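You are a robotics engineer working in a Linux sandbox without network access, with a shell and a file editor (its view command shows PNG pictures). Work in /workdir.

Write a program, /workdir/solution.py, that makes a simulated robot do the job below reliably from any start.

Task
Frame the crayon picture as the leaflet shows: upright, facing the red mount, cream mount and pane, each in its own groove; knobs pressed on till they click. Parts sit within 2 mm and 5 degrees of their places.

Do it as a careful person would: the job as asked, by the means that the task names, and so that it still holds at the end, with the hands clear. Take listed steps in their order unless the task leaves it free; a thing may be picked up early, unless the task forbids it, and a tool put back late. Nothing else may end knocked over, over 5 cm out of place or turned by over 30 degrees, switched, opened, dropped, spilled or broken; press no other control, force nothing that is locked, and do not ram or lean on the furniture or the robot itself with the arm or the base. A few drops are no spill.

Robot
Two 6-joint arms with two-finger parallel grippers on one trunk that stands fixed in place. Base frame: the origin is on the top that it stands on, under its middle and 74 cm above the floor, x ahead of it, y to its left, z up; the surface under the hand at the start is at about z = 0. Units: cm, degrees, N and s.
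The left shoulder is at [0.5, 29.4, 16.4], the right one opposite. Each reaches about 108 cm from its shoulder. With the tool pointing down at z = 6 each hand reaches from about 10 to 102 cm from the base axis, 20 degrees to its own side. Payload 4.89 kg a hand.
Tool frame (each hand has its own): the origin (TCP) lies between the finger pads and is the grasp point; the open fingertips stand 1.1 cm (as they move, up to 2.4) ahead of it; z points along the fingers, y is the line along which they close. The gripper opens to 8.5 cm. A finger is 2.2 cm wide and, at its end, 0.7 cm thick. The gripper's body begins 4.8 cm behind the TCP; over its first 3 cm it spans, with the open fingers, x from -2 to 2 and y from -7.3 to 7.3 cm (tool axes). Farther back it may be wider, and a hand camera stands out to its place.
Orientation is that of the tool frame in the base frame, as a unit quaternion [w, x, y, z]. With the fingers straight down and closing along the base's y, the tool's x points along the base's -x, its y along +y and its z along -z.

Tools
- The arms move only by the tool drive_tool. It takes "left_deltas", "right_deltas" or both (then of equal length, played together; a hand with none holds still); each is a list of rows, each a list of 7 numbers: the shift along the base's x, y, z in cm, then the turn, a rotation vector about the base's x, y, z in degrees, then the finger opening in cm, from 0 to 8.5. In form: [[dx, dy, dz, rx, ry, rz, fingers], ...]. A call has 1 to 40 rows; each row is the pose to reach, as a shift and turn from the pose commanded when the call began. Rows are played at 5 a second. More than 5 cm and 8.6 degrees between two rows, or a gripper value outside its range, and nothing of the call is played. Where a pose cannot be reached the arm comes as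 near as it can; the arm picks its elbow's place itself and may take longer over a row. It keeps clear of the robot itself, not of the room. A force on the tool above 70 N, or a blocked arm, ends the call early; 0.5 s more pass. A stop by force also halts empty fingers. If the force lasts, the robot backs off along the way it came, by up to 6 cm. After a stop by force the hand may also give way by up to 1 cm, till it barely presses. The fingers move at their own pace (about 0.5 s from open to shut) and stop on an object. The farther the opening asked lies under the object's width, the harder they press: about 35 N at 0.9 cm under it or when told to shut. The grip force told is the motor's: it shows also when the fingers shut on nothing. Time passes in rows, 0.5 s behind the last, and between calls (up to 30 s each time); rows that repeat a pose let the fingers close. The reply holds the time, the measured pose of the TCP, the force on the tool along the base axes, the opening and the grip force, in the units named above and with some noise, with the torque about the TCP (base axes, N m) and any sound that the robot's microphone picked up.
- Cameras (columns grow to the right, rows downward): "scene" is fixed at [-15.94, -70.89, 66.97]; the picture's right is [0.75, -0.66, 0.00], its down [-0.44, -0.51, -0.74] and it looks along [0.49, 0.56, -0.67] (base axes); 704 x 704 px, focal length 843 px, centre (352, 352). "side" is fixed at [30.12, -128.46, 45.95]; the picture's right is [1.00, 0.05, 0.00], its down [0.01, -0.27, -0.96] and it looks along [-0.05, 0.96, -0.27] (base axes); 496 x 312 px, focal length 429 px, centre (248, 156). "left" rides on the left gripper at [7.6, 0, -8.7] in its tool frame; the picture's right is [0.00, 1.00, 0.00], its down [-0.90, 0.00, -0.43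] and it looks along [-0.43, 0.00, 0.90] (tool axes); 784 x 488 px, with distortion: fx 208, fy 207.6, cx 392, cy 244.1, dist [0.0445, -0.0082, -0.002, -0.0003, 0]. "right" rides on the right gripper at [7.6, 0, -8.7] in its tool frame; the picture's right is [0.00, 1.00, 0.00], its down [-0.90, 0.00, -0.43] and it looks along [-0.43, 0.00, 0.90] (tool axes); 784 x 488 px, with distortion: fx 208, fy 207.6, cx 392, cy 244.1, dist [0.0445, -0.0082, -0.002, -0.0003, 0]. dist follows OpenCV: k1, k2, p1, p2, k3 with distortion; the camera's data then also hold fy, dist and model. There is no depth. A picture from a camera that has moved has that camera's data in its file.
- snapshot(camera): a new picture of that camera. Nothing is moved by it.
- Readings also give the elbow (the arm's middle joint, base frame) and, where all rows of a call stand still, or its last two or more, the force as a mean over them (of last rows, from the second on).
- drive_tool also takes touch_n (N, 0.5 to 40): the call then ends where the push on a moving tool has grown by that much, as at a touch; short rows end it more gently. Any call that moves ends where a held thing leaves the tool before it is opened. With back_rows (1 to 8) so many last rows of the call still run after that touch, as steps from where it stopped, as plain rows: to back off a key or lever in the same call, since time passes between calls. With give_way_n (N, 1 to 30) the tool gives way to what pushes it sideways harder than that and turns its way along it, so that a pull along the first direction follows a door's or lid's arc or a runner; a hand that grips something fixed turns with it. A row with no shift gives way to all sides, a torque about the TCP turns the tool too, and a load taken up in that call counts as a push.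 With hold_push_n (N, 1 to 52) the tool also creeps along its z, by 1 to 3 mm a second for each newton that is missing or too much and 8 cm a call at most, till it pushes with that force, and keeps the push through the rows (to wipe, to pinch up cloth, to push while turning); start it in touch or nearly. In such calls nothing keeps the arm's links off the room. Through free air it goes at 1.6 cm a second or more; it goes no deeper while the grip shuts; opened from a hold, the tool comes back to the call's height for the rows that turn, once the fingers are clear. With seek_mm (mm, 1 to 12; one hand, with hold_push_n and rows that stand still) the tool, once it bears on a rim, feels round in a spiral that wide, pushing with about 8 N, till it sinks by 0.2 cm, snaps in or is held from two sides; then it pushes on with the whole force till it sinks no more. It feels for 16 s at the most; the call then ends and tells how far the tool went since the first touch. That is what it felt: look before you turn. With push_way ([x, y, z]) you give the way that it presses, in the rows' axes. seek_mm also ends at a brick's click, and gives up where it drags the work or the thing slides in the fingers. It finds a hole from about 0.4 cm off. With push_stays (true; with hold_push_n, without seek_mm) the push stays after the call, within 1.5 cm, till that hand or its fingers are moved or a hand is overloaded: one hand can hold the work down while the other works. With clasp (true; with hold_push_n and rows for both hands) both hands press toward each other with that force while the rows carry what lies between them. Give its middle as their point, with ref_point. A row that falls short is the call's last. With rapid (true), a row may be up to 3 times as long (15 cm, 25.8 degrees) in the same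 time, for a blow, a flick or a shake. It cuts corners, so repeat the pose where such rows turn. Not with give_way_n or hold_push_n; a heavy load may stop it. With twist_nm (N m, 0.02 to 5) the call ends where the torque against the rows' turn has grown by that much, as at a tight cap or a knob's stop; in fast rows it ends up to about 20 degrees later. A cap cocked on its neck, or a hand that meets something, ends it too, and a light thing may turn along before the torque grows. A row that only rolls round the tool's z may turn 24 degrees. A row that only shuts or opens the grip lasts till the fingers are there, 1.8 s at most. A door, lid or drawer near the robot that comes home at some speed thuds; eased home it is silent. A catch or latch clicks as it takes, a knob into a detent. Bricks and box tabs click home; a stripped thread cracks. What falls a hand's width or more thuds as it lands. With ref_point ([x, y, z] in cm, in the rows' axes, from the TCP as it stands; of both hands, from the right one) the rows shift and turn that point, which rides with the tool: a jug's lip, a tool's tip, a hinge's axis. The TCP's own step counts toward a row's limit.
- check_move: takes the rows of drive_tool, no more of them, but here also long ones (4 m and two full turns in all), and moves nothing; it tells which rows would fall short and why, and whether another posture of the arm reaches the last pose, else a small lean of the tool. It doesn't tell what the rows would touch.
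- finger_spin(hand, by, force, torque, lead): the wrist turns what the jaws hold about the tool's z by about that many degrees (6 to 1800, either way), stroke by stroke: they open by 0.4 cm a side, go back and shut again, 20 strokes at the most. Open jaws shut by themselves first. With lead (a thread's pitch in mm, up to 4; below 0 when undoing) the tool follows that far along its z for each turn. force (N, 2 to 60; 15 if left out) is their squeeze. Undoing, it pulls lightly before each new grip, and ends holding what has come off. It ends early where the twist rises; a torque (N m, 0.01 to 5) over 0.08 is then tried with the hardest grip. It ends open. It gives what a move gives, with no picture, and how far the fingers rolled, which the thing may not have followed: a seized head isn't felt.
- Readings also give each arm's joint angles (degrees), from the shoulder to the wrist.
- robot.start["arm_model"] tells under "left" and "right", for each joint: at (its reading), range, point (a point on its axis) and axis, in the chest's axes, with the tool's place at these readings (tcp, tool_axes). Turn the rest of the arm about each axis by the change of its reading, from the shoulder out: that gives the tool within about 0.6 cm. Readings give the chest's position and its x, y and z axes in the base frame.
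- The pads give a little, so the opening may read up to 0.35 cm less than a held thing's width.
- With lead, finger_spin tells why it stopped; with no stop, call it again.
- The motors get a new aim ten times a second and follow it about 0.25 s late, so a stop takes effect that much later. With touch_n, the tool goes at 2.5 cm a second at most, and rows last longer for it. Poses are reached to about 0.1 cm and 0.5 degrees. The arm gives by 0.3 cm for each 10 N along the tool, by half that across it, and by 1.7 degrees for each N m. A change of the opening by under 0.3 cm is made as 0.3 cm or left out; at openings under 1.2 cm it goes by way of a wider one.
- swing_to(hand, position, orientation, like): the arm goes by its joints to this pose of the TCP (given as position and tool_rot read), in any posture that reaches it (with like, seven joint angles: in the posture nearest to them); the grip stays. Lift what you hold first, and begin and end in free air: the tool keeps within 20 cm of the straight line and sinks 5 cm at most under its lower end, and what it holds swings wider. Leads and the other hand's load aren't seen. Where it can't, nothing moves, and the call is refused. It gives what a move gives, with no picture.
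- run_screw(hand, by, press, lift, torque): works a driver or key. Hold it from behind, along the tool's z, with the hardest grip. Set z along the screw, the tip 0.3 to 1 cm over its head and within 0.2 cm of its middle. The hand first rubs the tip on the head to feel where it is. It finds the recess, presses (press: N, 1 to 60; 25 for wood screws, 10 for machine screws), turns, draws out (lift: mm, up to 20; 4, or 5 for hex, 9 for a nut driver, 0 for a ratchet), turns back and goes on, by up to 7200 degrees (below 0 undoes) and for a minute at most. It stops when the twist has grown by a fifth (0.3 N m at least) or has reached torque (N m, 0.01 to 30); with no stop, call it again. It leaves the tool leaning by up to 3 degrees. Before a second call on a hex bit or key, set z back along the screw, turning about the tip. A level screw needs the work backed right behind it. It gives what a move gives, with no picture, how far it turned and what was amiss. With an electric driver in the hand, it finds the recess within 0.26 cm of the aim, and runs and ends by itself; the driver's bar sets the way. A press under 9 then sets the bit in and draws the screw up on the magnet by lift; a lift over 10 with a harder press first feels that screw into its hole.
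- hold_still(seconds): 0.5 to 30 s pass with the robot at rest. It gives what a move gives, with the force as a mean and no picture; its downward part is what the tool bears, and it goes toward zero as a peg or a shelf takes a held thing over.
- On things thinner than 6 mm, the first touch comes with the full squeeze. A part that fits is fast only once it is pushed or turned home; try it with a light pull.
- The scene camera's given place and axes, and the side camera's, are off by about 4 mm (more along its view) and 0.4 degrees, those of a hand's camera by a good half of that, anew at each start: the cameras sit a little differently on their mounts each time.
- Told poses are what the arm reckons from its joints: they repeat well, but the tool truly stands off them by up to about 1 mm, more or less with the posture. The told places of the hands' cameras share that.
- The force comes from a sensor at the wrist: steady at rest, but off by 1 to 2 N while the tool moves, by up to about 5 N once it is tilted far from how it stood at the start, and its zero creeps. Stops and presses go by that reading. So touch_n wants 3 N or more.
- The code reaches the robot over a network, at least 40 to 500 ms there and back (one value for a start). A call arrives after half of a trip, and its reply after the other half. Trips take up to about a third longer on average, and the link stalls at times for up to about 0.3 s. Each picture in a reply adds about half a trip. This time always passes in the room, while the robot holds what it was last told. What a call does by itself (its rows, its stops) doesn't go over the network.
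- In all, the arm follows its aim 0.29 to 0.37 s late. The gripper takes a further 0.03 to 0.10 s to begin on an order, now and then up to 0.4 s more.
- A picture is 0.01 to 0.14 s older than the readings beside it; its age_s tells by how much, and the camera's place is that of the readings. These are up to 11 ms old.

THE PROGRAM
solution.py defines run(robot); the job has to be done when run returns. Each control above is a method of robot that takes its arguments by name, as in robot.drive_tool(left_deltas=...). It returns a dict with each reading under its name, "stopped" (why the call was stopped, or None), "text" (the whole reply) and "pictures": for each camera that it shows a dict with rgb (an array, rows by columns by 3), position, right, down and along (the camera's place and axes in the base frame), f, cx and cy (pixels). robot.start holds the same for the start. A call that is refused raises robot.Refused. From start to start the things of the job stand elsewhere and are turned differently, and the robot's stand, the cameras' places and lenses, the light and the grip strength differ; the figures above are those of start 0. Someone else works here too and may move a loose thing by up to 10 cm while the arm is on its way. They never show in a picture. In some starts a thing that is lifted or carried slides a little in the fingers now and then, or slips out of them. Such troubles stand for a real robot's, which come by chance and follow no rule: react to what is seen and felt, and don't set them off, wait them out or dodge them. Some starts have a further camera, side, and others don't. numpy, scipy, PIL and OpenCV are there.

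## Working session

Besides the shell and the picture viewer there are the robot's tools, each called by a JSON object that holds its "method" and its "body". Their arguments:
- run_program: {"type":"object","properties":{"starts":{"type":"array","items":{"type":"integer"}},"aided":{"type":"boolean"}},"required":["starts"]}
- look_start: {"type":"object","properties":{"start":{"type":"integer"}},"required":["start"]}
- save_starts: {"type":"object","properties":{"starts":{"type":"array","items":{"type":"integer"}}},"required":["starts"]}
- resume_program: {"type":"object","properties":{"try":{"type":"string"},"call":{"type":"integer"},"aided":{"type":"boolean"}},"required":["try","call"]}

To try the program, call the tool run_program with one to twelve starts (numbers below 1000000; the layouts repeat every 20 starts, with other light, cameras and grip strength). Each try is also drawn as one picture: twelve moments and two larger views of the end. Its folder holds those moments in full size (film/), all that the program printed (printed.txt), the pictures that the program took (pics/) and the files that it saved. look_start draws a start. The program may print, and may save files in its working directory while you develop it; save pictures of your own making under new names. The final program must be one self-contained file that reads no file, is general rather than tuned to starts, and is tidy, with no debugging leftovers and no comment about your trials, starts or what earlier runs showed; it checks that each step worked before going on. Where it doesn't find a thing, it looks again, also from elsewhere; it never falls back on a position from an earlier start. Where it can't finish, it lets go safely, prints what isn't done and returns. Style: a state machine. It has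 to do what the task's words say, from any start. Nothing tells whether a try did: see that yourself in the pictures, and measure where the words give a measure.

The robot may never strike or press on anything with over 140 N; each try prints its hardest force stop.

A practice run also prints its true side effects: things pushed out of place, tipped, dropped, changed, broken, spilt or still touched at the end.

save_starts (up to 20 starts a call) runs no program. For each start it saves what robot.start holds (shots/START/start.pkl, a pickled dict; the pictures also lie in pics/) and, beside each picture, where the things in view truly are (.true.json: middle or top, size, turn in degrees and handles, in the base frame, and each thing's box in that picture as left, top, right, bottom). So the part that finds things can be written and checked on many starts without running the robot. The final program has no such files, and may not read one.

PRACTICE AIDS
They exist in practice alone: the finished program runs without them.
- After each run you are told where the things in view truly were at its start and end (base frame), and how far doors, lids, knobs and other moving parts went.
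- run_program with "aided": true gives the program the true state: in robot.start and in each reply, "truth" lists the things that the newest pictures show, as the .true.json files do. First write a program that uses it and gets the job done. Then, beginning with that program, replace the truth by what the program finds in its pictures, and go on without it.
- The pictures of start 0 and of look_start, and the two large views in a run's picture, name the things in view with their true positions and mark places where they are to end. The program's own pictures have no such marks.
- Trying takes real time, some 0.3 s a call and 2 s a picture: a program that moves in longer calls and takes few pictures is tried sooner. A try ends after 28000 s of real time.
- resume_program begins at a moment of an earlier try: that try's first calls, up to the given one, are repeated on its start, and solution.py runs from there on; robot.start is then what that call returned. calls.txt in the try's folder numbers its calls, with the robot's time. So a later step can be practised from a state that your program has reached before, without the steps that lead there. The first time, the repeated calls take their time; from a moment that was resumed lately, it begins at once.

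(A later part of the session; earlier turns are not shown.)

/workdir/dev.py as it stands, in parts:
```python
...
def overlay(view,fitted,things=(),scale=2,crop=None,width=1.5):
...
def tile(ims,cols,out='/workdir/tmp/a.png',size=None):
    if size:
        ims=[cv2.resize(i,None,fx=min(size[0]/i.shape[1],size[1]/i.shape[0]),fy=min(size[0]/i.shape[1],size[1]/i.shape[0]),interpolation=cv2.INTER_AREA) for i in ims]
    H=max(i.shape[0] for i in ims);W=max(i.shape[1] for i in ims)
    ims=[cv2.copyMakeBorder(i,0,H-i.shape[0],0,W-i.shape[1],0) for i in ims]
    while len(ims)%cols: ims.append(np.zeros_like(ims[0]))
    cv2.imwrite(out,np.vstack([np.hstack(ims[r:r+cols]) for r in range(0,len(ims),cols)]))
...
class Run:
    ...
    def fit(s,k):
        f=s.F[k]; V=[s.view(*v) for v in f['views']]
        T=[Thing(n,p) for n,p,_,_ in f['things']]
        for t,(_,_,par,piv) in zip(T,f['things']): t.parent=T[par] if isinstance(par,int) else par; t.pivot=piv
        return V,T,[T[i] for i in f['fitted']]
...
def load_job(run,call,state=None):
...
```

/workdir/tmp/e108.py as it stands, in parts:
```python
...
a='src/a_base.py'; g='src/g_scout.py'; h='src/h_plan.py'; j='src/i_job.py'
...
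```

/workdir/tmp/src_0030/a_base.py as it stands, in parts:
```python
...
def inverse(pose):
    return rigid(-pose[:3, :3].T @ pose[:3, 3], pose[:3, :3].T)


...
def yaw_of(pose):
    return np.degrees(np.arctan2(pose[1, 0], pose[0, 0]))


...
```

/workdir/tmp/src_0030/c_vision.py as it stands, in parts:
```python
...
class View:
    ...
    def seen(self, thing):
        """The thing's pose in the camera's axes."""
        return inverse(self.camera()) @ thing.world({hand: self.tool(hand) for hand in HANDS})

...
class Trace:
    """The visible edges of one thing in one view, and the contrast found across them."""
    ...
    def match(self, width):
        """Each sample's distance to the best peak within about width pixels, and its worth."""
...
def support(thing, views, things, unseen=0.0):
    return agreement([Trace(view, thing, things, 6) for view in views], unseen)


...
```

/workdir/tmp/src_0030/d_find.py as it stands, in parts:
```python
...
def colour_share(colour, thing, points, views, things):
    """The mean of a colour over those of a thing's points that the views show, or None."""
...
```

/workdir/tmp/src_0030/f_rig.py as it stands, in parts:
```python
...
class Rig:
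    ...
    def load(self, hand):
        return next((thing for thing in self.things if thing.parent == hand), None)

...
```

{"method": "run_program", "body": {"starts": [512,513,514,515,516,517,518,519,520,521,522,523]}}

```text
start 512: the program ran to its end; ended at 953 s after 368 calls; force stops 0; side effects: none; picture: runs/051_start512/film.png
truly, at the start (base frame, cm): slate frame foot middle [31.5, 8.0, 1.3], turned 67.0 degrees; grooved frame post middle [44.4, -28.7, 8.8], turned -86.0 degrees; grooved frame post middle [44.9, -36.2, 8.8], turned -86.0 degrees; frame top rail middle [38.0, -22.1, 3.3], turned 4.0 degrees; mounted crayon picture middle [28.2, 40.3, 6.7], turned -90.0 degrees; red window mount middle [40.7, 40.2, 6.6], turned -90.0 degrees; cream window mount middle [22.1, 40.3, 6.6], turned -90.0 degrees; acrylic pane middle [34.4, 40.2, 6.6], turned -90.0 degrees; brass frame knob middle [32.5, -29.5, 2.7], turned -86.0 degrees; brass frame knob middle [32.9, -37.0, 2.7], turned -86.0 degrees; picture frame leaflet middle [61.4, 9.0, 13.3], turned -88.0 degrees; frame parts board middle [38.5, -30.1, 1.6], turned -86.0 degrees; sheet board middle [32.3, 40.2, 0.9], turned -90.0 degrees
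truly, at the end (base frame, cm): slate frame foot middle [31.5, 8.0, 1.3], turned 67.0 degrees; grooved frame post middle [35.1, 16.2, 9.4], turned -113.0 degrees; grooved frame post middle [28.0, -0.3, 9.4], turned 67.0 degrees; frame top rail middle [31.5, 7.9, 15.7], turned 67.0 degrees; mounted crayon picture middle [32.5, 7.6, 8.7], turned -113.0 degrees; red window mount middle [31.9, 7.9, 8.7], turned -113.0 degrees; cream window mount middle [31.2, 8.2, 8.7], turned -113.0 degrees; acrylic pane middle [30.6, 8.4, 8.7], turned -113.0 degrees; brass frame knob middle [27.9, -0.6, 17.3], turned -15.0 degrees; brass frame knob middle [35.2, 16.5, 17.3], turned 7.0 degrees; frame parts board middle [38.5, -30.1, 1.6], turned -86.0 degrees; sheet board middle [32.3, 40.2, 0.9], turned -90.0 degrees; picture frame leaflet middle [61.4, 9.0, 13.3], turned -88.0 degrees
carry: the right arm did not arrive (stopped in row 9 (right hand): the held thing left the tool; the commanded pose is now the measured one)
The picture is framed.
mounted 9 clicks 2

start 513: the program ran to its end; ended at 817 s after 329 calls; force stops 0; side effects: none; picture: runs/051_start513/film.png
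truly, at the start (base frame, cm): slate frame foot middle [39.4, 10.5, 1.3], turned 102.0 degrees; grooved frame post middle [39.2, -19.9, 8.8], turned -76.0 degrees; grooved frame post middle [41.0, -27.2, 8.8], turned -76.0 degrees; frame top rail middle [31.6, -14.6, 3.3], turned 14.0 degrees; mounted crayon picture middle [32.0, 44.3, 6.7], turned -86.0 degrees; red window mount middle [44.5, 45.2, 6.6], turned -86.0 degrees; cream window mount middle [25.9, 43.9, 6.6], turned -86.0 degrees; acrylic pane middle [38.2, 44.8, 6.6], turned -86.0 degrees; brass frame knob middle [27.6, -22.9, 2.7], turned -76.0 degrees; brass frame knob middle [29.4, -30.2, 2.7], turned -76.0 degrees; picture frame leaflet middle [62.5, 7.5, 13.3], turned -90.0 degrees; frame parts board middle [33.6, -22.4, 1.6], turned -76.0 degrees
truly, at the end (base frame, cm): slate frame foot middle [39.4, 10.5, 1.3], turned 102.0 degrees; grooved frame post middle [37.6, 19.3, 9.4], turned -78.0 degrees; grooved frame post middle [41.3, 1.7, 9.4], turned 102.0 degrees; frame top rail middle [39.5, 10.5, 15.7], turned 102.0 degrees; mounted crayon picture middle [40.4, 10.7, 8.7], turned -78.0 degrees; red window mount middle [39.7, 10.5, 8.7], turned -78.0 degrees; cream window mount middle [39.1, 10.4, 8.7], turned -78.0 degrees; acrylic pane middle [38.4, 10.2, 8.7], turned -78.0 degrees; brass frame knob middle [37.5, 19.6, 17.3], turned -17.0 degrees; brass frame knob middle [41.4, 1.4, 17.3], turned -48.0 degrees; sheet board middle [36.1, 44.6, 0.9], turned -86.0 degrees; frame parts board middle [33.6, -22.4, 1.6], turned -76.0 degrees; picture frame leaflet middle [62.5, 7.5, 13.3], turned -90.0 degrees
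The picture is framed.
mounted 9 clicks 2

start 514: the program ran to its end; ended at 959 s after 350 calls; force stops 0; side effects: none; picture: runs/051_start514/film.png
truly, at the start (base frame, cm): slate frame foot middle [30.1, 5.1, 1.3], turned -81.0 degrees; grooved frame post middle [38.5, -34.2, 8.8], turned -86.0 degrees; grooved frame post middle [39.0, -41.7, 8.8], turned -86.0 degrees; frame top rail middle [32.0, -27.7, 3.3], turned 4.0 degrees; mounted crayon picture middle [24.9, 38.1, 6.7], turned -90.0 degrees; red window mount middle [37.4, 38.2, 6.6], turned -90.0 degrees; cream window mount middle [18.8, 38.1, 6.6], turned -90.0 degrees; acrylic pane middle [31.1, 38.2, 6.6], turned -90.0 degrees; brass frame knob middle [26.5, -35.1, 2.7], turned -86.0 degrees; brass frame knob middle [27.0, -42.6, 2.7], turned -86.0 degrees; picture frame leaflet middle [57.1, 5.6, 13.3], turned -88.0 degrees; sheet board middle [29.0, 38.2, 0.9], turned -90.0 degrees; frame parts board middle [32.5, -35.6, 1.6], turned -86.0 degrees
truly, at the end (base frame, cm): slate frame foot middle [30.1, 5.1, 1.3], turned -81.0 degrees; grooved frame post middle [28.7, 14.0, 9.4], turned -81.0 degrees; grooved frame post middle [31.4, -3.8, 9.4], turned 99.0 degrees; frame top rail middle [30.1, 5.1, 15.7], turned 99.0 degrees; mounted crayon picture middle [31.1, 5.2, 8.7], turned -81.0 degrees; red window mount middle [30.4, 5.1, 8.7], turned -81.0 degrees; cream window mount middle [29.7, 5.0, 8.7], turned -81.0 degrees; acrylic pane middle [29.0, 4.9, 8.7], turned -81.0 degrees; brass frame knob middle [28.7, 14.3, 17.3], turned -51.0 degrees; brass frame knob middle [31.5, -4.1, 17.3], turned -81.0 degrees; frame parts board middle [32.5, -35.6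, 1.6], turned -86.0 degrees; sheet board middle [29.0, 38.2, 0.9], turned -90.0 degrees; picture frame leaflet middle [57.1, 5.6, 13.3], turned -88.0 degrees
approach: the board is not where it was
The picture is framed.
mounted 9 clicks 2

start 515: the program ran to its end; ended at 795 s after 335 calls; force stops 0; side effects: none; picture: runs/051_start515/film.png
truly, at the start (base frame, cm): slate frame foot middle [29.7, -2.5, 1.3], turned 40.0 degrees; grooved frame post middle [35.7, -32.7, 8.8], turned -95.0 degrees; grooved frame post middle [35.0, -40.2, 8.8], turned -95.0 degrees; frame top rail middle [30.4, -25.2, 3.3], turned -5.0 degrees; mounted crayon picture middle [24.2, 32.7, 6.7], turned -93.0 degrees; red window mount middle [36.6, 32.2, 6.6], turned -93.0 degrees; cream window mount middle [18.1, 33.0, 6.6], turned -93.0 degrees; acrylic pane middle [30.4, 32.5, 6.6], turned -93.0 degrees; brass frame knob middle [23.8, -31.6, 2.7], turned -95.0 degrees; brass frame knob middle [23.1, -39.1, 2.7], turned -95.0 degrees; picture frame leaflet middle [57.5, -2.5, 13.3], turned -90.0 degrees; sheet board middle [28.3, 32.6, 0.9], turned -93.0 degrees; frame parts board middle [29.6, -33.2, 1.6], turned -95.0 degrees
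truly, at the end (base frame, cm): slate frame foot middle [29.7, -2.5, 1.3], turned 40.0 degrees; grooved frame post middle [36.7, 3.2, 9.4], turned -140.0 degrees; grooved frame post middle [22.7, -8.2, 9.4], turned 40.0 degrees; frame top rail middle [29.7, -2.5, 15.7], turned 40.0 degrees; mounted crayon picture middle [30.4, -3.3, 8.7], turned -141.0 degrees; red window mount middle [30.0, -2.8, 8.7], turned -141.0 degrees; cream window mount middle [29.5, -2.2, 8.7], turned -141.0 degrees; acrylic pane middle [29.1, -1.7, 8.7], turned -140.0 degrees; brass frame knob middle [36.9, 3.4, 17.3], turned -111.0 degrees; brass frame knob middle [22.5, -8.5, 17.3], turned 99.0 degrees; frame parts board middle [29.6, -33.2, 1.6], turned -95.0 degrees; sheet board middle [28.3, 32.6, 0.9], turned -93.0 degrees
The picture is framed.
mounted 9 clicks 2

start 516: the program ran to its end; ended at 962 s after 399 calls; force stops 0; side effects: none; picture: runs/051_start516/film.png
truly, at the start (base frame, cm): slate frame foot middle [29.3, 2.9, 1.3], turned 8.0 degrees; grooved frame post middle [40.1, -19.7, 8.8], turned -90.0 degrees; grooved frame post middle [40.1, -27.2, 8.8], turned -90.0 degrees; frame top rail middle [34.0, -12.7, 3.3], turned 0.0 degrees; mounted crayon picture middle [29.0, 30.9, 6.7], turned -107.0 degrees; red window mount middle [40.9, 27.3, 6.6], turned -107.0 degrees; cream window mount middle [23.1, 32.6, 6.6], turned -107.0 degrees; acrylic pane middle [34.9, 29.1, 6.6], turned -107.0 degrees; brass frame knob middle [28.1, -19.8, 2.7], turned -90.0 degrees; brass frame knob middle [28.1, -27.3, 2.7], turned -90.0 degrees; picture frame leaflet middle [62.8, 1.1, 13.3], turned -90.0 degrees; frame parts board middle [34.1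, -20.7, 1.6], turned -90.0 degrees; sheet board middle [32.9, 29.7, 0.9], turned -107.0 degrees
truly, at the end (base frame, cm): slate frame foot middle [29.3, 2.9, 1.3], turned 8.0 degrees; grooved frame post middle [38.2, 4.1, 9.4], turned -172.0 degrees; grooved frame post middle [20.4, 1.6, 9.4], turned 8.0 degrees; frame top rail middle [29.3, 2.9, 15.7], turned 8.0 degrees; mounted crayon picture middle [29.5, 1.8, 8.7], turned -172.0 degrees; red window mount middle [29.4, 2.5, 8.7], turned -172.0 degrees; cream window mount middle [29.3, 3.2, 8.7], turned -172.0 degrees; acrylic pane middle [29.2, 3.9, 8.7], turned -172.0 degrees; brass frame knob middle [38.5, 4.2, 17.3], turned -82.0 degrees; brass frame knob middle [20.1, 1.6, 17.3], turned -22.0 degrees; sheet board middle [32.9, 29.7, 0.9], turned -107.0 degrees; frame parts board middle [34.1, -20.7, 1.6], turned -90.0 degrees
carry: the right arm did not arrive (stopped in row 20 (right hand): the held thing left the tool; the commanded pose is now the measured one)
grasp: the picture did not come along
The picture is framed.
mounted 9 clicks 2

start 517: the program ran to its end; ended at 798 s after 336 calls; force stops 0; side effects: none; picture: runs/051_start517/film.png
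truly, at the start (base frame, cm): slate frame foot middle [40.4, -14.2, 1.3], turned 74.0 degrees; grooved frame post middle [41.0, -49.8, 8.8], turned -99.0 degrees; grooved frame post middle [39.8, -57.2, 8.8], turned -99.0 degrees; frame top rail middle [36.1, -41.9, 3.3], turned -9.0 degrees; mounted crayon picture middle [27.2, 22.2, 6.7], turned -105.0 degrees; red window mount middle [39.2, 18.9, 6.6], turned -105.0 degrees; cream window mount middle [21.3, 23.8, 6.6], turned -105.0 degrees; acrylic pane middle [33.1, 20.5, 6.6], turned -105.0 degrees; brass frame knob middle [29.1, -47.9, 2.7], turned -99.0 degrees; brass frame knob middle [28.0, -55.3, 2.7], turned -99.0 degrees; picture frame leaflet middle [60.5, -11.4, 13.3], turned -90.0 degrees; frame parts board middle [34.9, -49.8, 1.6], turned -99.0 degrees; sheet board middle [31.1, 21.1, 0.9], turned -105.0 degrees
truly, at the end (base frame, cm): slate frame foot middle [40.4, -14.2, 1.3], turned 74.0 degrees; grooved frame post middle [42.9, -5.5, 9.4], turned -106.0 degrees; grooved frame post middle [37.9, -22.8, 9.4], turned 74.0 degrees; frame top rail middle [40.3, -14.1, 15.7], turned 74.0 degrees; mounted crayon picture middle [41.3, -14.4, 8.7], turned -106.0 degrees; red window mount middle [40.7, -14.3, 8.7], turned -106.0 degrees; cream window mount middle [40.0, -14.0, 8.7], turned -106.0 degrees; acrylic pane middle [39.3, -13.9, 8.7], turned -106.0 degrees; brass frame knob middle [37.8, -23.1, 17.3], turned -76.0 degrees; brass frame knob middle [43.0, -5.2, 17.3], turned -16.0 degrees; picture frame leaflet middle [60.5, -11.4, 13.3], turned -90.0 degrees; sheet board middle [31.1, 21.1, 0.9], turned -105.0 degrees; frame parts board middle [34.9, -49.8, 1.6], turned -99.0 degrees
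The picture is framed.
mounted 9 clicks 2

start 518: the program ran to its end; ended at 732 s after 334 calls; force stops 0; side effects: none; picture: runs/051_start518/film.png
truly, at the start (base frame, cm): slate frame foot middle [27.2, 12.9, 1.3], turned 3.0 degrees; grooved frame post middle [40.0, -18.9, 8.8], turned -95.0 degrees; grooved frame post middle [39.4, -26.4, 8.8], turned -95.0 degrees; frame top rail middle [34.6, -11.5, 3.3], turned -5.0 degrees; mounted crayon picture middle [31.1, 44.2, 6.7], turned -88.0 degrees; red window mount middle [43.5, 44.6, 6.6], turned -88.0 degrees; cream window mount middle [24.9, 44.0, 6.6], turned -88.0 degrees; acrylic pane middle [37.3, 44.4, 6.6], turned -88.0 degrees; brass frame knob middle [28.1, -18.0, 2.7], turned -95.0 degrees; brass frame knob middle [27.5, -25.4, 2.7], turned -95.0 degrees; picture frame leaflet middle [63.1, 4.2, 13.3], turned -91.0 degrees; sheet board middle [35.2, 44.4, 0.9], turned -88.0 degrees; frame parts board middle [34.0, -19.4, 1.6], turned -95.0 degrees
truly, at the end (base frame, cm): slate frame foot middle [27.2, 12.9, 1.3], turned 3.0 degrees; grooved frame post middle [36.2, 13.4, 9.4], turned -177.0 degrees; grooved frame post middle [18.2, 12.4, 9.4], turned 3.0 degrees; frame top rail middle [27.2, 13.0, 15.7], turned 3.0 degrees; mounted crayon picture middle [27.3, 11.8, 8.7], turned -177.0 degrees; red window mount middle [27.2, 12.5, 8.7], turned -177.0 degrees; cream window mount middle [27.2, 13.3, 8.7], turned -177.0 degrees; acrylic pane middle [27.2, 13.9, 8.7], turned -177.0 degrees; brass frame knob middle [36.5, 13.4, 17.3], turned -56.0 degrees; brass frame knob middle [17.9, 12.4, 17.3], turned -27.0 degrees; sheet board middle [35.1, 44.4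, 0.9], turned -88.0 degrees; frame parts board middle [34.0, -19.4, 1.6], turned -95.0 degrees
The picture is framed.
mounted 9 clicks 2

start 519: the program ran to its end; ended at 799 s after 323 calls; force stops 0; side effects: none; picture: runs/051_start519/film.png
truly, at the start (base frame, cm): slate frame foot middle [35.3, -10.4, 1.3], turned 18.0 degrees; grooved frame post middle [38.9, -34.5, 8.8], turned -81.0 degrees; grooved frame post middle [40.0, -41.9, 8.8], turned -81.0 degrees; frame top rail middle [31.9, -28.4, 3.3], turned 9.0 degrees; mounted crayon picture middle [30.4, 25.1, 6.7], turned -97.0 degrees; red window mount middle [42.8, 23.6, 6.6], turned -97.0 degrees; cream window mount middle [24.3, 25.8, 6.6], turned -97.0 degrees; acrylic pane middle [36.6, 24.3, 6.6], turned -97.0 degrees; brass frame knob middle [27.0, -36.3, 2.7], turned -81.0 degrees; brass frame knob middle [28.2, -43.7, 2.7], turned -81.0 degrees; picture frame leaflet middle [63.2, -7.0, 13.3], turned -91.0 degrees; frame parts board middle [33.1, -36.4, 1.6], turned -81.0 degrees; sheet board middle [34.5, 24.6, 0.9], turned -97.0 degrees
truly, at the end (base frame, cm): slate frame foot middle [35.3, -10.4, 1.3], turned 18.0 degrees; grooved frame post middle [43.8, -7.5, 9.4], turned -162.0 degrees; grooved frame post middle [26.7, -13.3, 9.4], turned 18.0 degrees; frame top rail middle [35.2, -10.4, 15.7], turned 19.0 degrees; mounted crayon picture middle [35.6, -11.3, 8.7], turned -162.0 degrees; red window mount middle [35.4, -10.7, 8.7], turned -162.0 degrees; cream window mount middle [35.2, -10.0, 8.7], turned -162.0 degrees; acrylic pane middle [35.0, -9.4, 8.7], turned -162.0 degrees; brass frame knob middle [44.1, -7.4, 17.3], turned -102.0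 degrees; brass frame knob middle [26.4, -13.4, 17.3], turned -63.0 degrees; frame parts board middle [33.1, -36.4, 1.6], turned -81.0 degrees; sheet board middle [34.5, 24.6, 0.9], turned -97.0 degrees; picture frame leaflet middle [63.2, -7.0, 13.3], turned -91.0 degrees
The picture is framed.
mounted 9 clicks 2

start 520: the program ran to its end; ended at 827 s after 322 calls; force stops 0; side effects: none; picture: runs/051_start520/film.png
truly, at the start (base frame, cm): slate frame foot middle [29.9, -5.3, 1.3], turned -180.0 degrees; grooved frame post middle [35.0, -35.1, 8.8], turned -84.0 degrees; grooved frame post middle [35.8, -42.5, 8.8], turned -84.0 degrees; frame top rail middle [28.3, -28.7, 3.3], turned 6.0 degrees; mounted crayon picture middle [23.2, 19.8, 6.7], turned -98.0 degrees; red window mount middle [35.6, 18.1, 6.6], turned -98.0 degrees; cream window mount middle [17.1, 20.6, 6.6], turned -98.0 degrees; acrylic pane middle [29.4, 18.9, 6.6], turned -98.0 degrees; brass frame knob middle [23.1, -36.3, 2.7], turned -84.0 degrees; brass frame knob middle [23.9, -43.8, 2.7], turned -84.0 degrees; picture frame leaflet middle [57.1, -6.3, 13.3], turned -89.0 degrees; sheet board middle [27.3, 19.2, 0.9], turned -98.0 degrees
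truly, at the end (base frame, cm): slate frame foot middle [29.9, -5.3, 1.3], turned -180.0 degrees; grooved frame post middle [38.9, -5.2, 9.4], turned -180.0 degrees; grooved frame post middle [20.9, -5.3, 9.4], turned 0.0 degrees; frame top rail middle [29.9, -5.3, 15.7], turned 0.0 degrees; mounted crayon picture middle [29.9, -6.3, 8.7], turned -180.0 degrees; red window mount middle [29.9, -5.6, 8.7], turned -180.0 degrees; cream window mount middle [29.9, -4.9, 8.7], turned -180.0 degrees; acrylic pane middle [29.9, -4.3, 8.7], turned -180.0 degrees; brass frame knob middle [20.6, -5.3, 17.3], turned -89.0 degrees; brass frame knob middle [39.2, -5.2, 17.3], turned -90.0 degrees; frame parts board middle [29.2, -36.7, 1.6], turned -84.0 degrees; picture frame leaflet middle [57.1, -6.3, 13.3], turned -89.0 degrees
The picture is framed.
mounted 9 clicks 2

start 521: the program ran to its end; ended at 744 s after 334 calls; force stops 0; side effects: none; picture: runs/051_start521/film.png
truly, at the start (base frame, cm): slate frame foot middle [31.3, 2.1, 1.3], turned -24.0 degrees; grooved frame post middle [40.8, -33.3, 8.8], turned -95.0 degrees; grooved frame post middle [40.2, -40.8, 8.8], turned -95.0 degrees; frame top rail middle [35.5, -25.8, 3.3], turned -5.0 degrees; mounted crayon picture middle [30.1, 28.8, 6.7], turned -81.0 degrees; red window mount middle [42.4, 30.7, 6.6], turned -81.0 degrees; cream window mount middle [24.0, 27.9, 6.6], turned -81.0 degrees; acrylic pane middle [36.2, 29.7, 6.6], turned -81.0 degrees; brass frame knob middle [28.9, -32.3, 2.7], turned -95.0 degrees; brass frame knob middle [28.2, -39.8, 2.7], turned -95.0 degrees; picture frame leaflet middle [62.6, 1.7, 13.3], turned -91.0 degrees; frame parts board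 middle [34.8, -33.8, 1.6], turned -95.0 degrees; sheet board middle [34.1, 29.4, 0.9], turned -81.0 degrees
truly, at the end (base frame, cm): slate frame foot middle [31.3, 2.1, 1.3], turned -24.0 degrees; grooved frame post middle [39.6, -1.5, 9.4], turned 156.0 degrees; grooved frame post middle [23.1, 5.7, 9.4], turned -23.0 degrees; frame top rail middle [31.3, 2.1, 15.7], turned -23.0 degrees; mounted crayon picture middle [31.8, 3.0, 8.7], turned -23.0 degrees; red window mount middle [31.4, 2.4, 8.7], turned -23.0 degrees; cream window mount middle [31.2, 1.7, 8.7], turned -23.0 degrees; acrylic pane middle [30.9, 1.1, 8.7], turned -23.0 degrees; brass frame knob middle [22.8, 5.8, 17.3], turned -54.0 degrees; brass frame knob middle [39.9, -1.6, 17.3], turned -84.0 degrees; frame parts board middle [34.8, -33.8, 1.6], turned -95.0 degrees; sheet board middle [34.1, 29.4, 0.9], turned -81.0 degrees
The picture is framed.
mounted 9 clicks 2

start 522: the program ran to its end; ended at 893 s after 335 calls; force stops 0; side effects: none; picture: runs/051_start522/film.png
truly, at the start (base frame, cm): slate frame foot middle [28.4, 11.1, 1.3], turned 99.0 degrees; grooved frame post middle [39.8, -20.0, 8.8], turned -93.0 degrees; grooved frame post middle [39.4, -27.4, 8.8], turned -93.0 degrees; frame top rail middle [34.1, -12.7, 3.3], turned -3.0 degrees; mounted crayon picture middle [28.6, 42.9, 6.7], turned -103.0 degrees; red window mount middle [40.7, 40.2, 6.6], turned -103.0 degrees; cream window mount middle [22.6, 44.3, 6.6], turned -103.0 degrees; acrylic pane middle [34.6, 41.6, 6.6], turned -103.0 degrees; brass frame knob middle [27.8, -19.4, 2.7], turned -93.0 degrees; brass frame knob middle [27.4, -26.9, 2.7], turned -93.0 degrees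; picture frame leaflet middle [61.7, 6.4, 13.3], turned -90.0 degrees; sheet board middle [32.5, 42.0, 0.9], turned -103.0 degrees; frame parts board middle [33.7, -20.7, 1.6], turned -93.0 degrees
truly, at the end (base frame, cm): slate frame foot middle [28.4, 11.1, 1.3], turned 99.0 degrees; grooved frame post middle [27.0, 20.0, 9.4], turned -81.0 degrees; grooved frame post middle [29.9, 2.2, 9.4], turned 99.0 degrees; frame top rail middle [28.4, 11.1, 15.7], turned 99.0 degrees; mounted crayon picture middle [29.5, 11.3, 8.7], turned -81.0 degrees; red window mount middle [28.7, 11.1, 8.7], turned -81.0 degrees; cream window mount middle [28.1, 11.0, 8.7], turned -81.0 degrees; acrylic pane middle [27.4, 10.9, 8.7], turned -81.0 degrees; brass frame knob middle [26.9, 20.3, 17.3], turned -50.0 degrees; brass frame knob middle [29.9, 1.9, 17.3], turned -80.0 degrees; sheet board middle [32.5, 42.1, 0.9], turned -103.0 degrees; frame parts board middle [33.7, -20.7, 1.6], turned -93.0 degrees; picture frame leaflet middle [61.7, 6.4, 13.3], turned -90.0 degrees
The picture is framed.
mounted 9 clicks 2

start 523: the program ran to its end; ended at 1050 s after 419 calls; force stops 0; side effects: none; picture: runs/051_start523/film.png
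truly, at the start (base frame, cm): slate frame foot middle [34.8, 0.0, 1.3], turned -92.0 degrees; grooved frame post middle [40.7, -37.6, 8.8], turned -82.0 degrees; grooved frame post middle [41.7, -45.0, 8.8], turned -82.0 degrees; frame top rail middle [33.8, -31.4, 3.3], turned 8.0 degrees; mounted crayon picture middle [28.4, 33.1, 6.7], turned -109.0 degrees; red window mount middle [40.2, 29.0, 6.6], turned -109.0 degrees; cream window mount middle [22.6, 35.1, 6.6], turned -109.0 degrees; acrylic pane middle [34.2, 31.1, 6.6], turned -109.0 degrees; brass frame knob middle [28.8, -39.2, 2.7], turned -82.0 degrees; brass frame knob middle [29.8, -46.6, 2.7], turned -82.0 degrees; picture frame leaflet middle [62.5, -2.5, 13.3], turned -90.0 degrees; frame parts board middle [34.9, -39.4, 1.6], turned -82.0 degrees; sheet board middle [32.2, 31.8, 0.9], turned -109.0 degrees
truly, at the end (base frame, cm): slate frame foot middle [34.8, 0.0, 1.3], turned -92.0 degrees; grooved frame post middle [35.1, 9.0, 9.4], turned -92.0 degrees; grooved frame post middle [34.5, -9.0, 9.4], turned 88.0 degrees; frame top rail middle [34.8, 0.0, 15.7], turned 88.0 degrees; mounted crayon picture middle [35.8, 0.0, 8.7], turned -92.0 degrees; red window mount middle [35.1, 0.1, 8.7], turned -92.0 degrees; cream window mount middle [34.4, 0.1, 8.7], turned -92.0 degrees; acrylic pane middle [33.7, 0.0, 8.7], turned -92.0 degrees; brass frame knob middle [34.5, -9.3, 17.3], turned -114.0 degrees; brass frame knob middle [35.1, 9.3, 17.3], turned -32.0 degrees; frame parts board middle [34.9, -39.4, 1.6], turned -82.0 degrees; sheet board middle [32.2, 31.8, 0.9], turned -109.0 degrees
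approach: the board is not where it was
grasp: the knob has slipped from the fingers
The picture is framed.
mounted 9 clicks 2
```

```bash
cd /workdir && cat sm.sh lg.sh; for r in 512 516 523 514; do echo "== $r"; grep -E "==|TROUBLE|FOUND|STOP" runs/051_start$r/log.txt | grep -n -B3 -A14 "TROUBLE" | cut -c1-210 | head -60; done
```

```text
#!/bin/bash
# summary of troubles and recoveries
for r in "$@"; do echo "#### $r"; d=$(ls -d /workdir/runs/*$r | tail -1)
grep -E "INDUCED|TROUBLE|FOUND|== (SET_DOWN|HAND_OVER|SLIDE|SCOOP|PRY|EXAMINE|UNLOAD|PRESS rail)|direct False|Traceback|Error" $d/log.txt | sed 's/  */ /g; s/\[ /[/g; s/-0\. /0 /g; s/ 0\. / 0 /g' | cut -c1-${W:-200}; done
#!/bin/bash
# usage: lg.sh run [from-regex] [to-regex]
d=$(ls -d /workdir/runs/*$1 | tail -1)
sed -n "/${2:-SURVEY}/,/${3:-NOTHING}/p" $d/log.txt | grep -v "drive.*{} miss" | sed 's/  */ /g; s/\[ /[/g; s/-0\. /0 /g; s/0\. /0 /g; s/STOP stopped in row/STOP/; s/ hand): the force on the tool changed by as much as was asked.*/) touch/' | cut -c1-${W:-190}
== 512
57- 581.2 == GRASP rail right call 229 cpu 77
58- 592.9 == CARRY rail right call 235 cpu 77
59- 595.7   drive right {} rel [-10.65  -9.8   -1.22  -0.33   0.11 -26.94] F [-0.4 -0.1 -0.7] open 0.00 STOP stopped in row 9 (right hand): the held thing left the tool; the commanded pose is now the ['heard: t
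60: 595.7 !! TROUBLE the right arm did not arrive (stopped in row 9 (right hand): the held thing left the tool; the commanded pose is now the measured one)
61- 595.7 == RECOVER rail right call 236 cpu 77
62- 606.2 == SEARCH rail right call 240 cpu 77
63- 701.3   FOUND rail [ 36.76 -10.01   0.59] z axis [ 0. -0.  1.] y axis [-0.53  0.85  0.  ] []
64- 701.3 == PLAN rail right call 264 cpu 144
65- 701.3 == APPROACH rail right call 264 cpu 144
66- 721.9 == GRASP rail right call 271 cpu 144
67- 733.2 == CARRY rail right call 277 cpu 145
68- 745.1 == ALIGN rail right call 280 cpu 147
69- 756.8 == INSERT rail right call 286 cpu 149
70- 778.5   drive right {'touch_n': 12} rel [ 0.05 -0.02 -0.04 -0.17  0.06  0.21] F [-0.5  0.4  1.2] open 3.60 STOP stopped in row 12 (right hand): the force on the tool changed by as much as was asked; the 
71- 778.5 == RELEASE rail right call 298 cpu 149
72- 782.6 == VERIFY rail right call 300 cpu 149
73- 782.6 == PLAN  right call 302 cpu 151
74- 782.6 == APPROACH knob right call 302 cpu 157
== 516
15- 173.8 == GRASP post right call 72 cpu 27
16- 185.5 == CARRY post right call 78 cpu 27
17- 190.7   drive right {} rel [-0.09 -0.08  5.26 -0.1   0.43  0.09] F [-0.3 -0.2 -0.1] open 0.81 STOP stopped in row 20 (right hand): the held thing left the tool; the commanded pose is now th 
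18: 190.7 !! TROUBLE the right arm did not arrive (stopped in row 20 (right hand): the held thing left the tool; the commanded pose is now the measured one)
19- 190.7 == RECOVER post right call 79 cpu 28
20- 195.9 == EXAMINE post right call 82 cpu 28
21- 211.5 == CARRY post right call 89 cpu 37
22- 234.3 == ALIGN post right call 93 cpu 38
23- 246.5 == INSERT post right call 101 cpu 40
24- 255.0   drive right {'touch_n': 12} rel [-0.16 -0.04  0.09 -0.02  0.09  0.1 ] F [-0.3  0.  -0.2] open 0.81 STOP stopped in row 12 (right hand): the force on the tool changed by as much as was asked; the 
25- 255.0 == RELEASE post right call 104 cpu 40
26- 258.8 == VERIFY post right call 106 cpu 40
27- 258.8 == PLAN  right call 108 cpu 42
28- 258.8 == APPROACH picture left call 108 cpu 42
29- 274.5 == GRASP picture left call 114 cpu 43
30- 285.1   drive left {'touch_n': 15} rel [ 3.36 28.94  2.54 -0.11 -0.1  65.76] F [-0.8  0.1 -0.7] open 0.00 STOP stopped in row 6 (left hand): the held thing left the tool; the commanded pose is now the  
31: 285.1 !! TROUBLE the picture did not come along
32- 285.1 == RECOVER picture left call 120 cpu 43
33- 294.9 == SEARCH picture left call 124 cpu 43
34- 369.9   FOUND picture [28.59 31.18  6.7 ] z axis [-0.05  0.01  1.  ] y axis [-0.96  0.29 -0.05] []
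35- 369.9 == PLAN picture left call 148 cpu 78
36- 369.9 == APPROACH picture left call 148 cpu 78
37- 393.3 == GRASP picture left call 156 cpu 79
38- 404.7 == EXAMINE picture left call 162 cpu 79
39- 427.6 == CARRY picture left call 169 cpu 93
40- 450.8 == ALIGN picture left call 173 cpu 94
41- 464.0 == INSERT picture left call 178 cpu 99
42- 478.9   drive left {'touch_n': 4} rel [ 0.06 -0.02  0.06  0.05 -0.07  0.17] F [-0.1  0.6  0.4] open 0.21 STOP stopped in row 7 (left hand): the force on the tool changed by as much as was asked; the c 
43- 478.9 == RELEASE picture left call 181 cpu 99
44- 483.3 == VERIFY picture left call 183 cpu 99
45- 483.3 == PLAN  left call 185 cpu 99
== 523
55- 537.4 == VERIFY pane left call 218 cpu 76
56- 537.4 == PLAN  left call 220 cpu 77
57- 537.4 == APPROACH rail right call 220 cpu 77
58: 546.3 !! TROUBLE the board is not where it was
59- 546.3 == RECOVER rail right call 223 cpu 77
60- 553.2 == SEARCH rail right call 225 cpu 77
61- 640.3   FOUND rail [ 33.85 -31.44   3.24] z axis [0. 0. 1.] y axis [ 0.13 -0.99  0.  ] []
62- 640.3 == PLAN rail right call 250 cpu 141
63- 640.3 == APPROACH rail right call 250 cpu 141
64- 661.8 == GRASP rail right call 257 cpu 141
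65- 672.0 == CARRY rail right call 263 cpu 141
66- 683.1 == ALIGN rail right call 266 cpu 143
67- 691.9 == INSERT rail right call 270 cpu 146
68- 712.5   drive right {'touch_n': 12} rel [ 0.01  0.06 -0.2  -0.1  -0.11  0.  ] F [0.2 1.  1. ] open 3.60 STOP stopped in row 14 (right hand): the force on the tool changed by as much as was asked; the 
69- 712.5 == RELEASE rail right call 282 cpu 146
70- 716.6 == VERIFY rail right call 284 cpu 146
71- 716.6 == PLAN  right call 286 cpu 148
72- 716.6 == APPROACH knob right call 286 cpu 160
--
83- 810.9 == APPROACH knob right call 327 cpu 168
84- 826.7 == GRASP knob right call 334 cpu 169
85- 833.5   drive right {'touch_n': 15} rel [ -29.91    4.38  -12.82   -0.23   -0.17 -169.99] F [-0.1  0.8 -0.6] open 0.00 STOP stopped in row 7 (right hand): the held thing left the tool; the commanded pose is
86: 834.8 !! TROUBLE the knob has slipped from the fingers
87- 834.8 == RECOVER knob right call 339 cpu 169
88- 844.6 == SEARCH knob right call 343 cpu 169
89- 929.4   FOUND knob [ 28.71 -38.94   2.66] z axis [0. 0. 1.] y axis [ 1.   -0.07  0.  ] []
90- 929.4 == PLAN knob right call 372 cpu 210
91- 929.4 == APPROACH knob right call 372 cpu 212
92- 968.9 == GRASP knob right call 385 cpu 213
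93- 979.1 == CARRY knob right call 391 cpu 213
94- 988.7 == ALIGN knob right call 394 cpu 214
95- 996.7 == INSERT knob right call 399 cpu 217
96-1003.2   drive right {'touch_n': 10} rel [-0.06 -0.05  0.23  0.15 -0.33  0.12] F [-1.   0.6  1.5] open 2.16 STOP stopped in row 9 (right hand): the force on the tool changed by as much as was asked; the  
97-1003.2 == RELEASE knob right call 401 cpu 217
98-1007.3 == PRESS knob right call 403 cpu 217
99-1013.2   drive right {'touch_n': 5} miss [-0.06  0.02 -0.84  0.    0.    0.  ] F [-0.7  0.7  1.7] open 0.00 STOP stopped in row 18 (right hand): the force on the tool changed by as much as was asked; the 
100-1018.3 == VERIFY knob right call 407 cpu 217
== 514
54- 569.0 == VERIFY pane left call 212 cpu 77
55- 569.0 == PLAN  left call 214 cpu 78
56- 569.0 == APPROACH rail right call 214 cpu 78
57: 579.1 !! TROUBLE the board is not where it was
58- 579.1 == RECOVER rail right call 217 cpu 78
59- 586.7 == SEARCH rail right call 219 cpu 78
60- 684.2   FOUND rail [ 31.95 -27.71   3.24] z axis [0.   0.01 1.  ] y axis [ 0.07 -1.    0.  ] []
61- 684.2 == PLAN rail right call 245 cpu 145
62- 684.2 == APPROACH rail right call 245 cpu 145
63- 703.8 == GRASP rail right call 251 cpu 145
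64- 716.0 == CARRY rail right call 257 cpu 145
65- 730.0 == ALIGN rail right call 260 cpu 148
66- 739.2 == INSERT rail right call 264 cpu 150
67- 762.0   drive right {'touch_n': 12} rel [-0.01  0.06 -0.11 -0.03 -0.05  0.15] F [0.8 0.5 0.1] open 3.60 STOP stopped in row 13 (right hand): the force on the tool changed by as much as was asked; the 
68- 762.0 == RELEASE rail right call 276 cpu 150
69- 766.5 == VERIFY rail right call 278 cpu 150
70- 766.5 == PLAN  right call 280 cpu 151
71- 766.5 == APPROACH knob right call 280 cpu 154
```

```bash
cd /workdir && for r in 514 523; do W=170 ./lg.sh 051_start$r "APPROACH rail" "SEARCH rail" | head -12; done; echo; grep -h -A3 "== APPROACH" runs/04[6-9]_*/log.txt runs/051_*/log.txt | grep "fit#[0-9]* board" | awk '{print $5}' | sort -n | head -30 | tr '\n' ' '
```

```text
 569.0 == APPROACH rail right call 214 cpu 78
 579.1 fit#452 board [61] 0.53 moved [-0.09 0 0 0 0 0 ]
 579.1 !! TROUBLE the board is not where it was
 579.1 == RECOVER rail right call 217 cpu 78
 582.7 drive right {'touch_n': 15} miss [0.03 -0.06 -0.01 0 0 0 ] F [-0.3 0.3 0 ] open 6.05 
 586.7 drive right {'touch_n': 15} miss [-0.01 0 0.01 0 0 0 ] F [0.2 0.2 -0.1] open 6.05 
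 586.7 == SEARCH rail right call 219 cpu 78
 684.2 == APPROACH rail right call 245 cpu 145
 698.6 fit#530 rail [72] 0.78 moved [0.05 -0.01 0.04 0.11 -0.36 -0.05]
 703.8 drive right {'touch_n': 5} miss [0 -0.03 0.05 0.16 0.05 0.19] F [-0.1 0 0.5] open 6.05 
 703.8 == GRASP rail right call 251 cpu 145
 705.9 rest [0 0.1 0.4]
 537.4 == APPROACH rail right call 220 cpu 77
 546.3 fit#452 board [61] 0.53 moved [-0.06 0 0 0 0 0.14]
 546.3 !! TROUBLE the board is not where it was
 546.3 == RECOVER rail right call 223 cpu 77
 549.4 drive right {'touch_n': 15} miss [-0.04 -0.03 0.01 0 0 0.11] F [-0.1 0.4 -0.2] open 6.01 
 553.2 drive right {'touch_n': 15} miss [0.05 0.02 0.03 0 0 0 ] F [-0.4 0.6 -0.4] open 6.01 
 553.2 == SEARCH rail right call 225 cpu 77
 640.3 == APPROACH rail right call 250 cpu 141
 655.6 fit#524 rail [72] 0.87 moved [0.03 -0.05 0.04 -0.01 -0.19 -0.08]
 660.1 drive right {'touch_n': 5} miss [0.04 -0.01 -0.01 0.19 0.02 0.08] F [-0.1 0.6 0.4] open 6.01 
 661.8 == GRASP rail right call 257 cpu 141
 663.2 rest [0 0.8 0.8]

0.53 0.53 0.66 0.69 0.75 0.77 0.78 0.79 0.79 0.81 0.83 0.83 0.83 0.84 0.84 0.84 0.84 0.84 0.84 0.85 0.85 0.86 0.86 0.86 0.86 0.86 0.86 0.87 0.87 0.87 
```

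```bash
cd /workdir && cat dev.py | head -80
```

```text
import pickle,glob,json,os
src=''.join(open(f).read() for f in sorted(glob.glob(os.environ.get('SRC','/workdir/src')+'/*.py')))
_ALL='/workdir/tmp/all%s.py'%('_o' if 'SRC' in os.environ else ''); open(_ALL,'w').write(src)
exec(compile(src,_ALL,'exec'))
np.set_printoptions(precision=3,suppress=True,linewidth=200)
def camT(c):
    M=np.c_[c['right'],c['down'],c['along']]
    return rigid(c['position'],Rotation.from_matrix(M).as_matrix())
def qT(p,q): return rigid(p,Rotation.from_quat([q[1],q[2],q[3],q[0]]).as_matrix())
def overlay(view,fitted,things=(),scale=2,crop=None,width=1.5):
    im=cv2.resize(view.rgb[...,::-1].astype(np.uint8),None,fx=scale,fy=scale,interpolation=cv2.INTER_CUBIC)
    pts=[]
    for th in fitted:
        t=Trace(view,th,things,6)
        if not len(t.points): continue
        a,w=t.match(width)
        for o,n,ww in zip(t.origin,t.normal,w):
            p=(o+0.5)*scale-0.5; d=np.array([n[1],-n[0]])*scale*0.8
            cv2.line(im,tuple(((p-d)*16).astype(int).tolist()),tuple(((p+d)*16).astype(int).tolist()),(0,255,0) if ww>0.4 else (0,0,255),1,cv2.LINE_AA,4)
        pts.append(t.origin)
    if crop=='auto' and pts:
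        P=np.vstack(pts); lo=np.maximum(P.min(0)-15,0).astype(int); hi=(P.max(0)+15).astype(int); crop=(*lo,*hi)
    if crop is not None and crop!='auto': im=im[int(crop[1]*scale):int(crop[3]*scale),int(crop[0]*scale):int(crop[2]*scale)]
    return im
def tile(ims,cols,out='/workdir/tmp/a.png',size=None):
    if size:
        ims=[cv2.resize(i,None,fx=min(size[0]/i.shape[1],size[1]/i.shape[0]),fy=min(size[0]/i.shape[1],size[1]/i.shape[0]),interpolation=cv2.INTER_AREA) for i in ims]
    H=max(i.shape[0] for i in ims);W=max(i.shape[1] for i in ims)
    ims=[cv2.copyMakeBorder(i,0,H-i.shape[0],0,W-i.shape[1],0) for i in ims]
    while len(ims)%cols: ims.append(np.zeros_like(ims[0]))
    cv2.imwrite(out,np.vstack([np.hstack(ims[r:r+cols]) for r in range(0,len(ims),cols)]))
def fitdims(make,x0,things_of,views,iters=6,width=1.0,others=()):
    """joint fit of shape dimensions (numeric) and poses"""
    x=np.array(x0,float)
    for it in range(iters):
        sh=make(x)
        for t in things_of: t.shape=sh
        refine(things_of,views,list(things_of)+list(others),(width,))
        unk=list(things_of)+[v.offset for v in views]+list({id(v.mount):v.mount for v in views}.values())
        unk=[u for u in unk if u.sigma.any()]
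        sig=np.concatenate([u.sigma for u in unk]); free=sig>0
        J=[];A=[];W=[]
        for v in views:
            for th in things_of:
                th.shape=sh
                t=Trace(v,th,list(things_of)+list(others),6)
                if not len(t.points): continue
                eye=inverse(v.seen(th))[:3,3]
                E=sh.edges(eye); e=E[t.edge]; al=np.linalg.norm(t.points-e[:,0],axis=1)/np.linalg.norm(e[:,1]-e[:,0],axis=1)
                cols=[]
                for k in range(len(x)):
                    x2=x.copy();x2[k]+=1e-5;E2=make(x2).edges(eye)
                    if len(E2)!=len(E): cols.append(np.zeros(len(al)));continue
                    e2=E2[t.edge];p2=e2[:,0]+(e2[:,1]-e2[:,0])*al[:,None]
                    c=np.sum((v.pixels(carry(v.seen(th),p2))-t.origin)*t.normal,1)*1e5
                    cols.append(np.where(np.abs(c)<500,c,0))
                a,w=t.match(width)
                J.append(np.c_[t.slopes(unk)[:,free],np.array(cols).T]);A.append(a);W.append(w*t.weight/0.49)
        J=np.vstack(J);A=np.concatenate(A);W=np.concatenate(W)
        off=np.r_[np.concatenate([gap(u.guess,u.pose) for u in unk])[free],np.zeros(len(x))]
        pr=np.r_[sig[free]**-2,np.full(len(x),10.)]
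        N=J.T@(J*W[:,None])+np.diag(pr); st=np.linalg.solve(N,J.T@(W*A)-off*pr)
        x+=st[-len(x):]; s=np.zeros(len(sig)); s[free]=st[:-len(x)]
        for u,o in zip(unk,s.reshape(-1,6)): u.pose=u.pose@nudge(o)
    print('dims',x,'sd',np.sqrt(np.diag(np.linalg.inv(N)))[-len(x):],'rms',np.sqrt(np.average(A**2,weights=W)))
    return x
def truth_things(T):
    out=[]
    for t in T:
        n,c,y=t['name'],t['centre'],t['yaw']; z=t['foot_top_z'][0]
        if 'foot' in n: out.append(Thing('foot',flat(c[0],c[1],0,y)))
        elif 'post' in n: out.append(Thing('post',flat(c[0],c[1],z,y)))
        elif 'rail' in n: out.append(Thing('rail',flat(c[0],c[1],z,y)))
        elif 'knob' in n: out.append(Thing('knob',flat(c[0],c[1],z,y)))
        elif 'board' in n: out.append(Thing('board',flat(c[0],c[1],0,y)))
        elif 'leaflet' in n: out.append(Thing('leaflet',flat(c[0],c[1],0,y+90)@shift(-9.65)))
        else:
            k='red mount' if 'red' in n else 'cream mount' if 'cream' in n else 'pane' if 'pane' in n else 'picture'
            out.append(Thing(k,flat(*c,y)@turn(x=-t['tilt'])@shift(z=-6.04)))
    return out
```

```bash
cd /workdir && ls tmp/*.py | tail -5; cat tmp/v4.py | head -40; ls runs/051_start514/pics | sed -n 55,70p
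```

```text
tmp/v3.py
tmp/v4.py
tmp/why.py
tmp/why2.py
tmp/why3.py
from dev import *
import re
R=Run('050_start500'); L=open(R.d+'/log.txt').read().split('\n'); ims=[]
for i,l in enumerate(L):
    if '== APPROACH knob' in l:
        k=next(int(m.group(1)) for l2 in L[i:i+4] if (m:=re.search(r'fit#(\d+) knob',l2)))
        V,T,F=R.fit(k); v=V[0]; v.mount.grey=load_job('050_start500',319).rig.mounts[v.hand].grey
        print(k,support(F[0],V,T),[colour_share(c,F[0],p,V,T) for c,p in F[0].shape.marks])
        p=v.pixels(carry(v.seen(F[0]),(0,0,.85))); crop=(p[0]-60,p[1]-50,p[0]+60,p[1]+50)
        ims.append(overlay(v,F,T,3,crop)); b=(255*colours(v)['brass']).astype(np.uint8)[int(crop[1]):int(crop[3]),int(crop[0]):int(crop[2])]
        ims.append(cv2.resize(cv2.merge([b]*3),None,fx=3,fy=3))
tile(ims,4)
106_left.json
106_left.png
108_right.json
108_right.png
109_left.json
109_left.png
117_right.json
117_right.png
118_left.json
118_left.png
123_left.json
123_left.png
126_left.json
126_left.png
137_right.json
137_right.png
```

```bash
cd /workdir && cat > tmp/v5.py <<'E'
from dev import *
ims=[]
for run in ('051_start514','051_start523'):
    R=Run(run); V,T,F=R.fit(452); v=V[0]; v.mount.grey=load_job(run,[214,220][run[-1]=='3']).rig.mounts[v.hand].grey
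    print(support(F[0],V,T),[colour_share(c,F[0],p,V,T) for c,p in F[0].shape.marks if c=='wood'], Trace(v,F[0],T,6).weight.sum())
    ims.append(overlay(v,F,T,1))
tile(ims,1)
E
./py tmp/v5.py
```

```text
0.5322907803728363 [1.0] 36.0
0.5282773682805301 [1.0] 35.0
```

View /workdir/tmp/a.png

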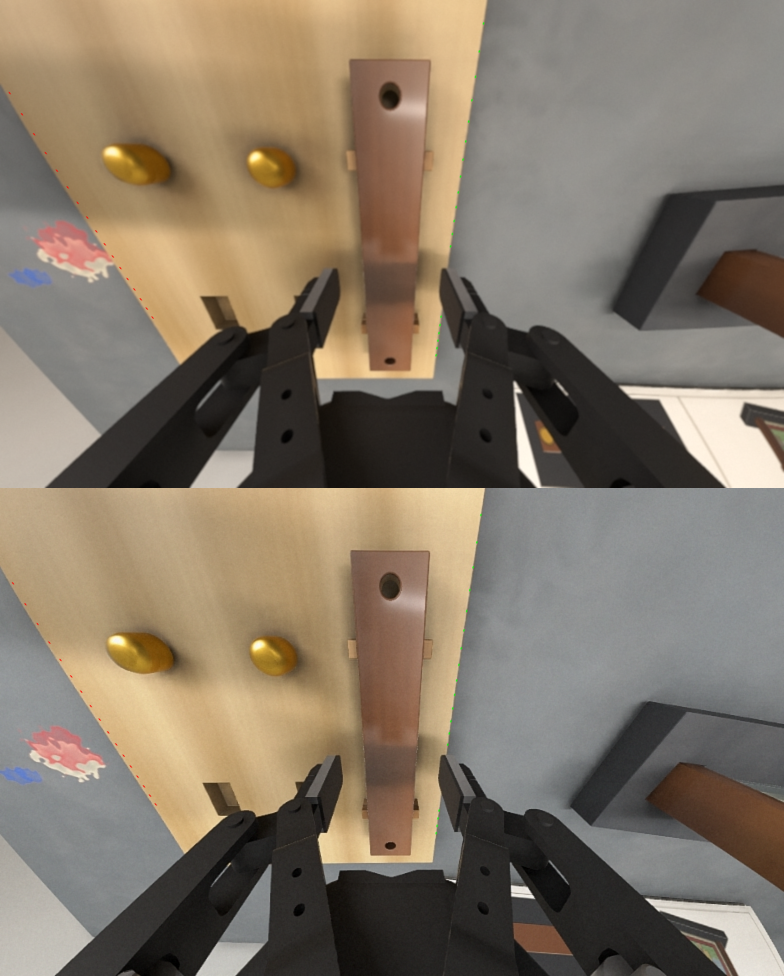

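```bash
cd /workdir && cat > tmp/v6.py <<'E'
from dev import *
T=json.load(open(sorted(glob.glob('shots/*/pics/*scene*.true.json'))[0]))
T=T if isinstance(T,list) else T.get('things',T)
for t in T:
    if 'board' in t['name']: print(t)
for run in ('051_start514','051_start523'):
    R=Run(run); V,T,F=R.fit(452); v=V[0]
    t=Trace(v,F[0],T,6); a,w=t.match(3)
    for e in np.unique(t.edge): print(run,e,(t.edge==e).sum(),t.points[t.edge==e].mean(0),a[t.edge==e].round(1),t.normal[t.edge==e].mean(0))
    print(inverse(v.seen(F[0]))[:3,3], F[0].pose[:3,3], yaw_of(F[0].pose))
E
./py tmp/v6.py
```

```text
{'name': 'frame parts board', 'centre': [29.2, -36.7, 1.6], 'size': [25.0, 30.0, 3.2], 'yaw': -84.0, 'tilt': 0, 'foot_top_z': [0.0, 3.2], 'box': [362, 332, 665, 649]}
{'name': 'sheet board', 'centre': [27.3, 19.2, 0.9], 'size': [25.0, 30.0, 1.8], 'yaw': -98.0, 'tilt': 0, 'foot_top_z': [0.0, 1.8], 'box': [64, 161, 310, 297]}
051_start514 5 17 [12.5 -1.5  1.8] [-3.6 -3.7 -3.6 -3.5 -3.4 -3.3 -3.3 -3.1 -3.1 -2.9 -2.6 -2.9 -2.8 -2.7 -2.7 -2.6 -2.5] [ 0.843 -0.538]
051_start514 7 19 [-12.5    -1.605   1.8  ] [-0.  -0.1 -0.   0.  -0.  -0.1  0.  -0.  -0.  -0.  -0.   0.   0.   0.   0.   0.   0.  -0.1 -0.1] [-0.99 -0.14]
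[-8.131 -7.339 15.9  ] [ 32.517 -35.675   0.008] -85.77636792545078
051_start523 5 17 [12.5 -1.5  1.8] [-2.9 -3.  -2.9 -3.1 -3.  -2.9 -2.9 -2.9 -2.9 -2.9 -2.9 -2.9 -2.7 -2.7 -2.8 -2.7 -2.7] [ 0.839 -0.543]
051_start523 7 18 [-12.5    -2.667   1.8  ] [-0.1 -0.   0.1 -0.  -0.1 -0.  -0.  -0.1  0.1 -0.  -0.   0.   0.  -0.1 -0.  -0.   0.1 -0. ] [-0.99  -0.138]
[-8.103 -7.509 16.112] [ 34.95  -39.317   0.019] -82.4060404862566
```

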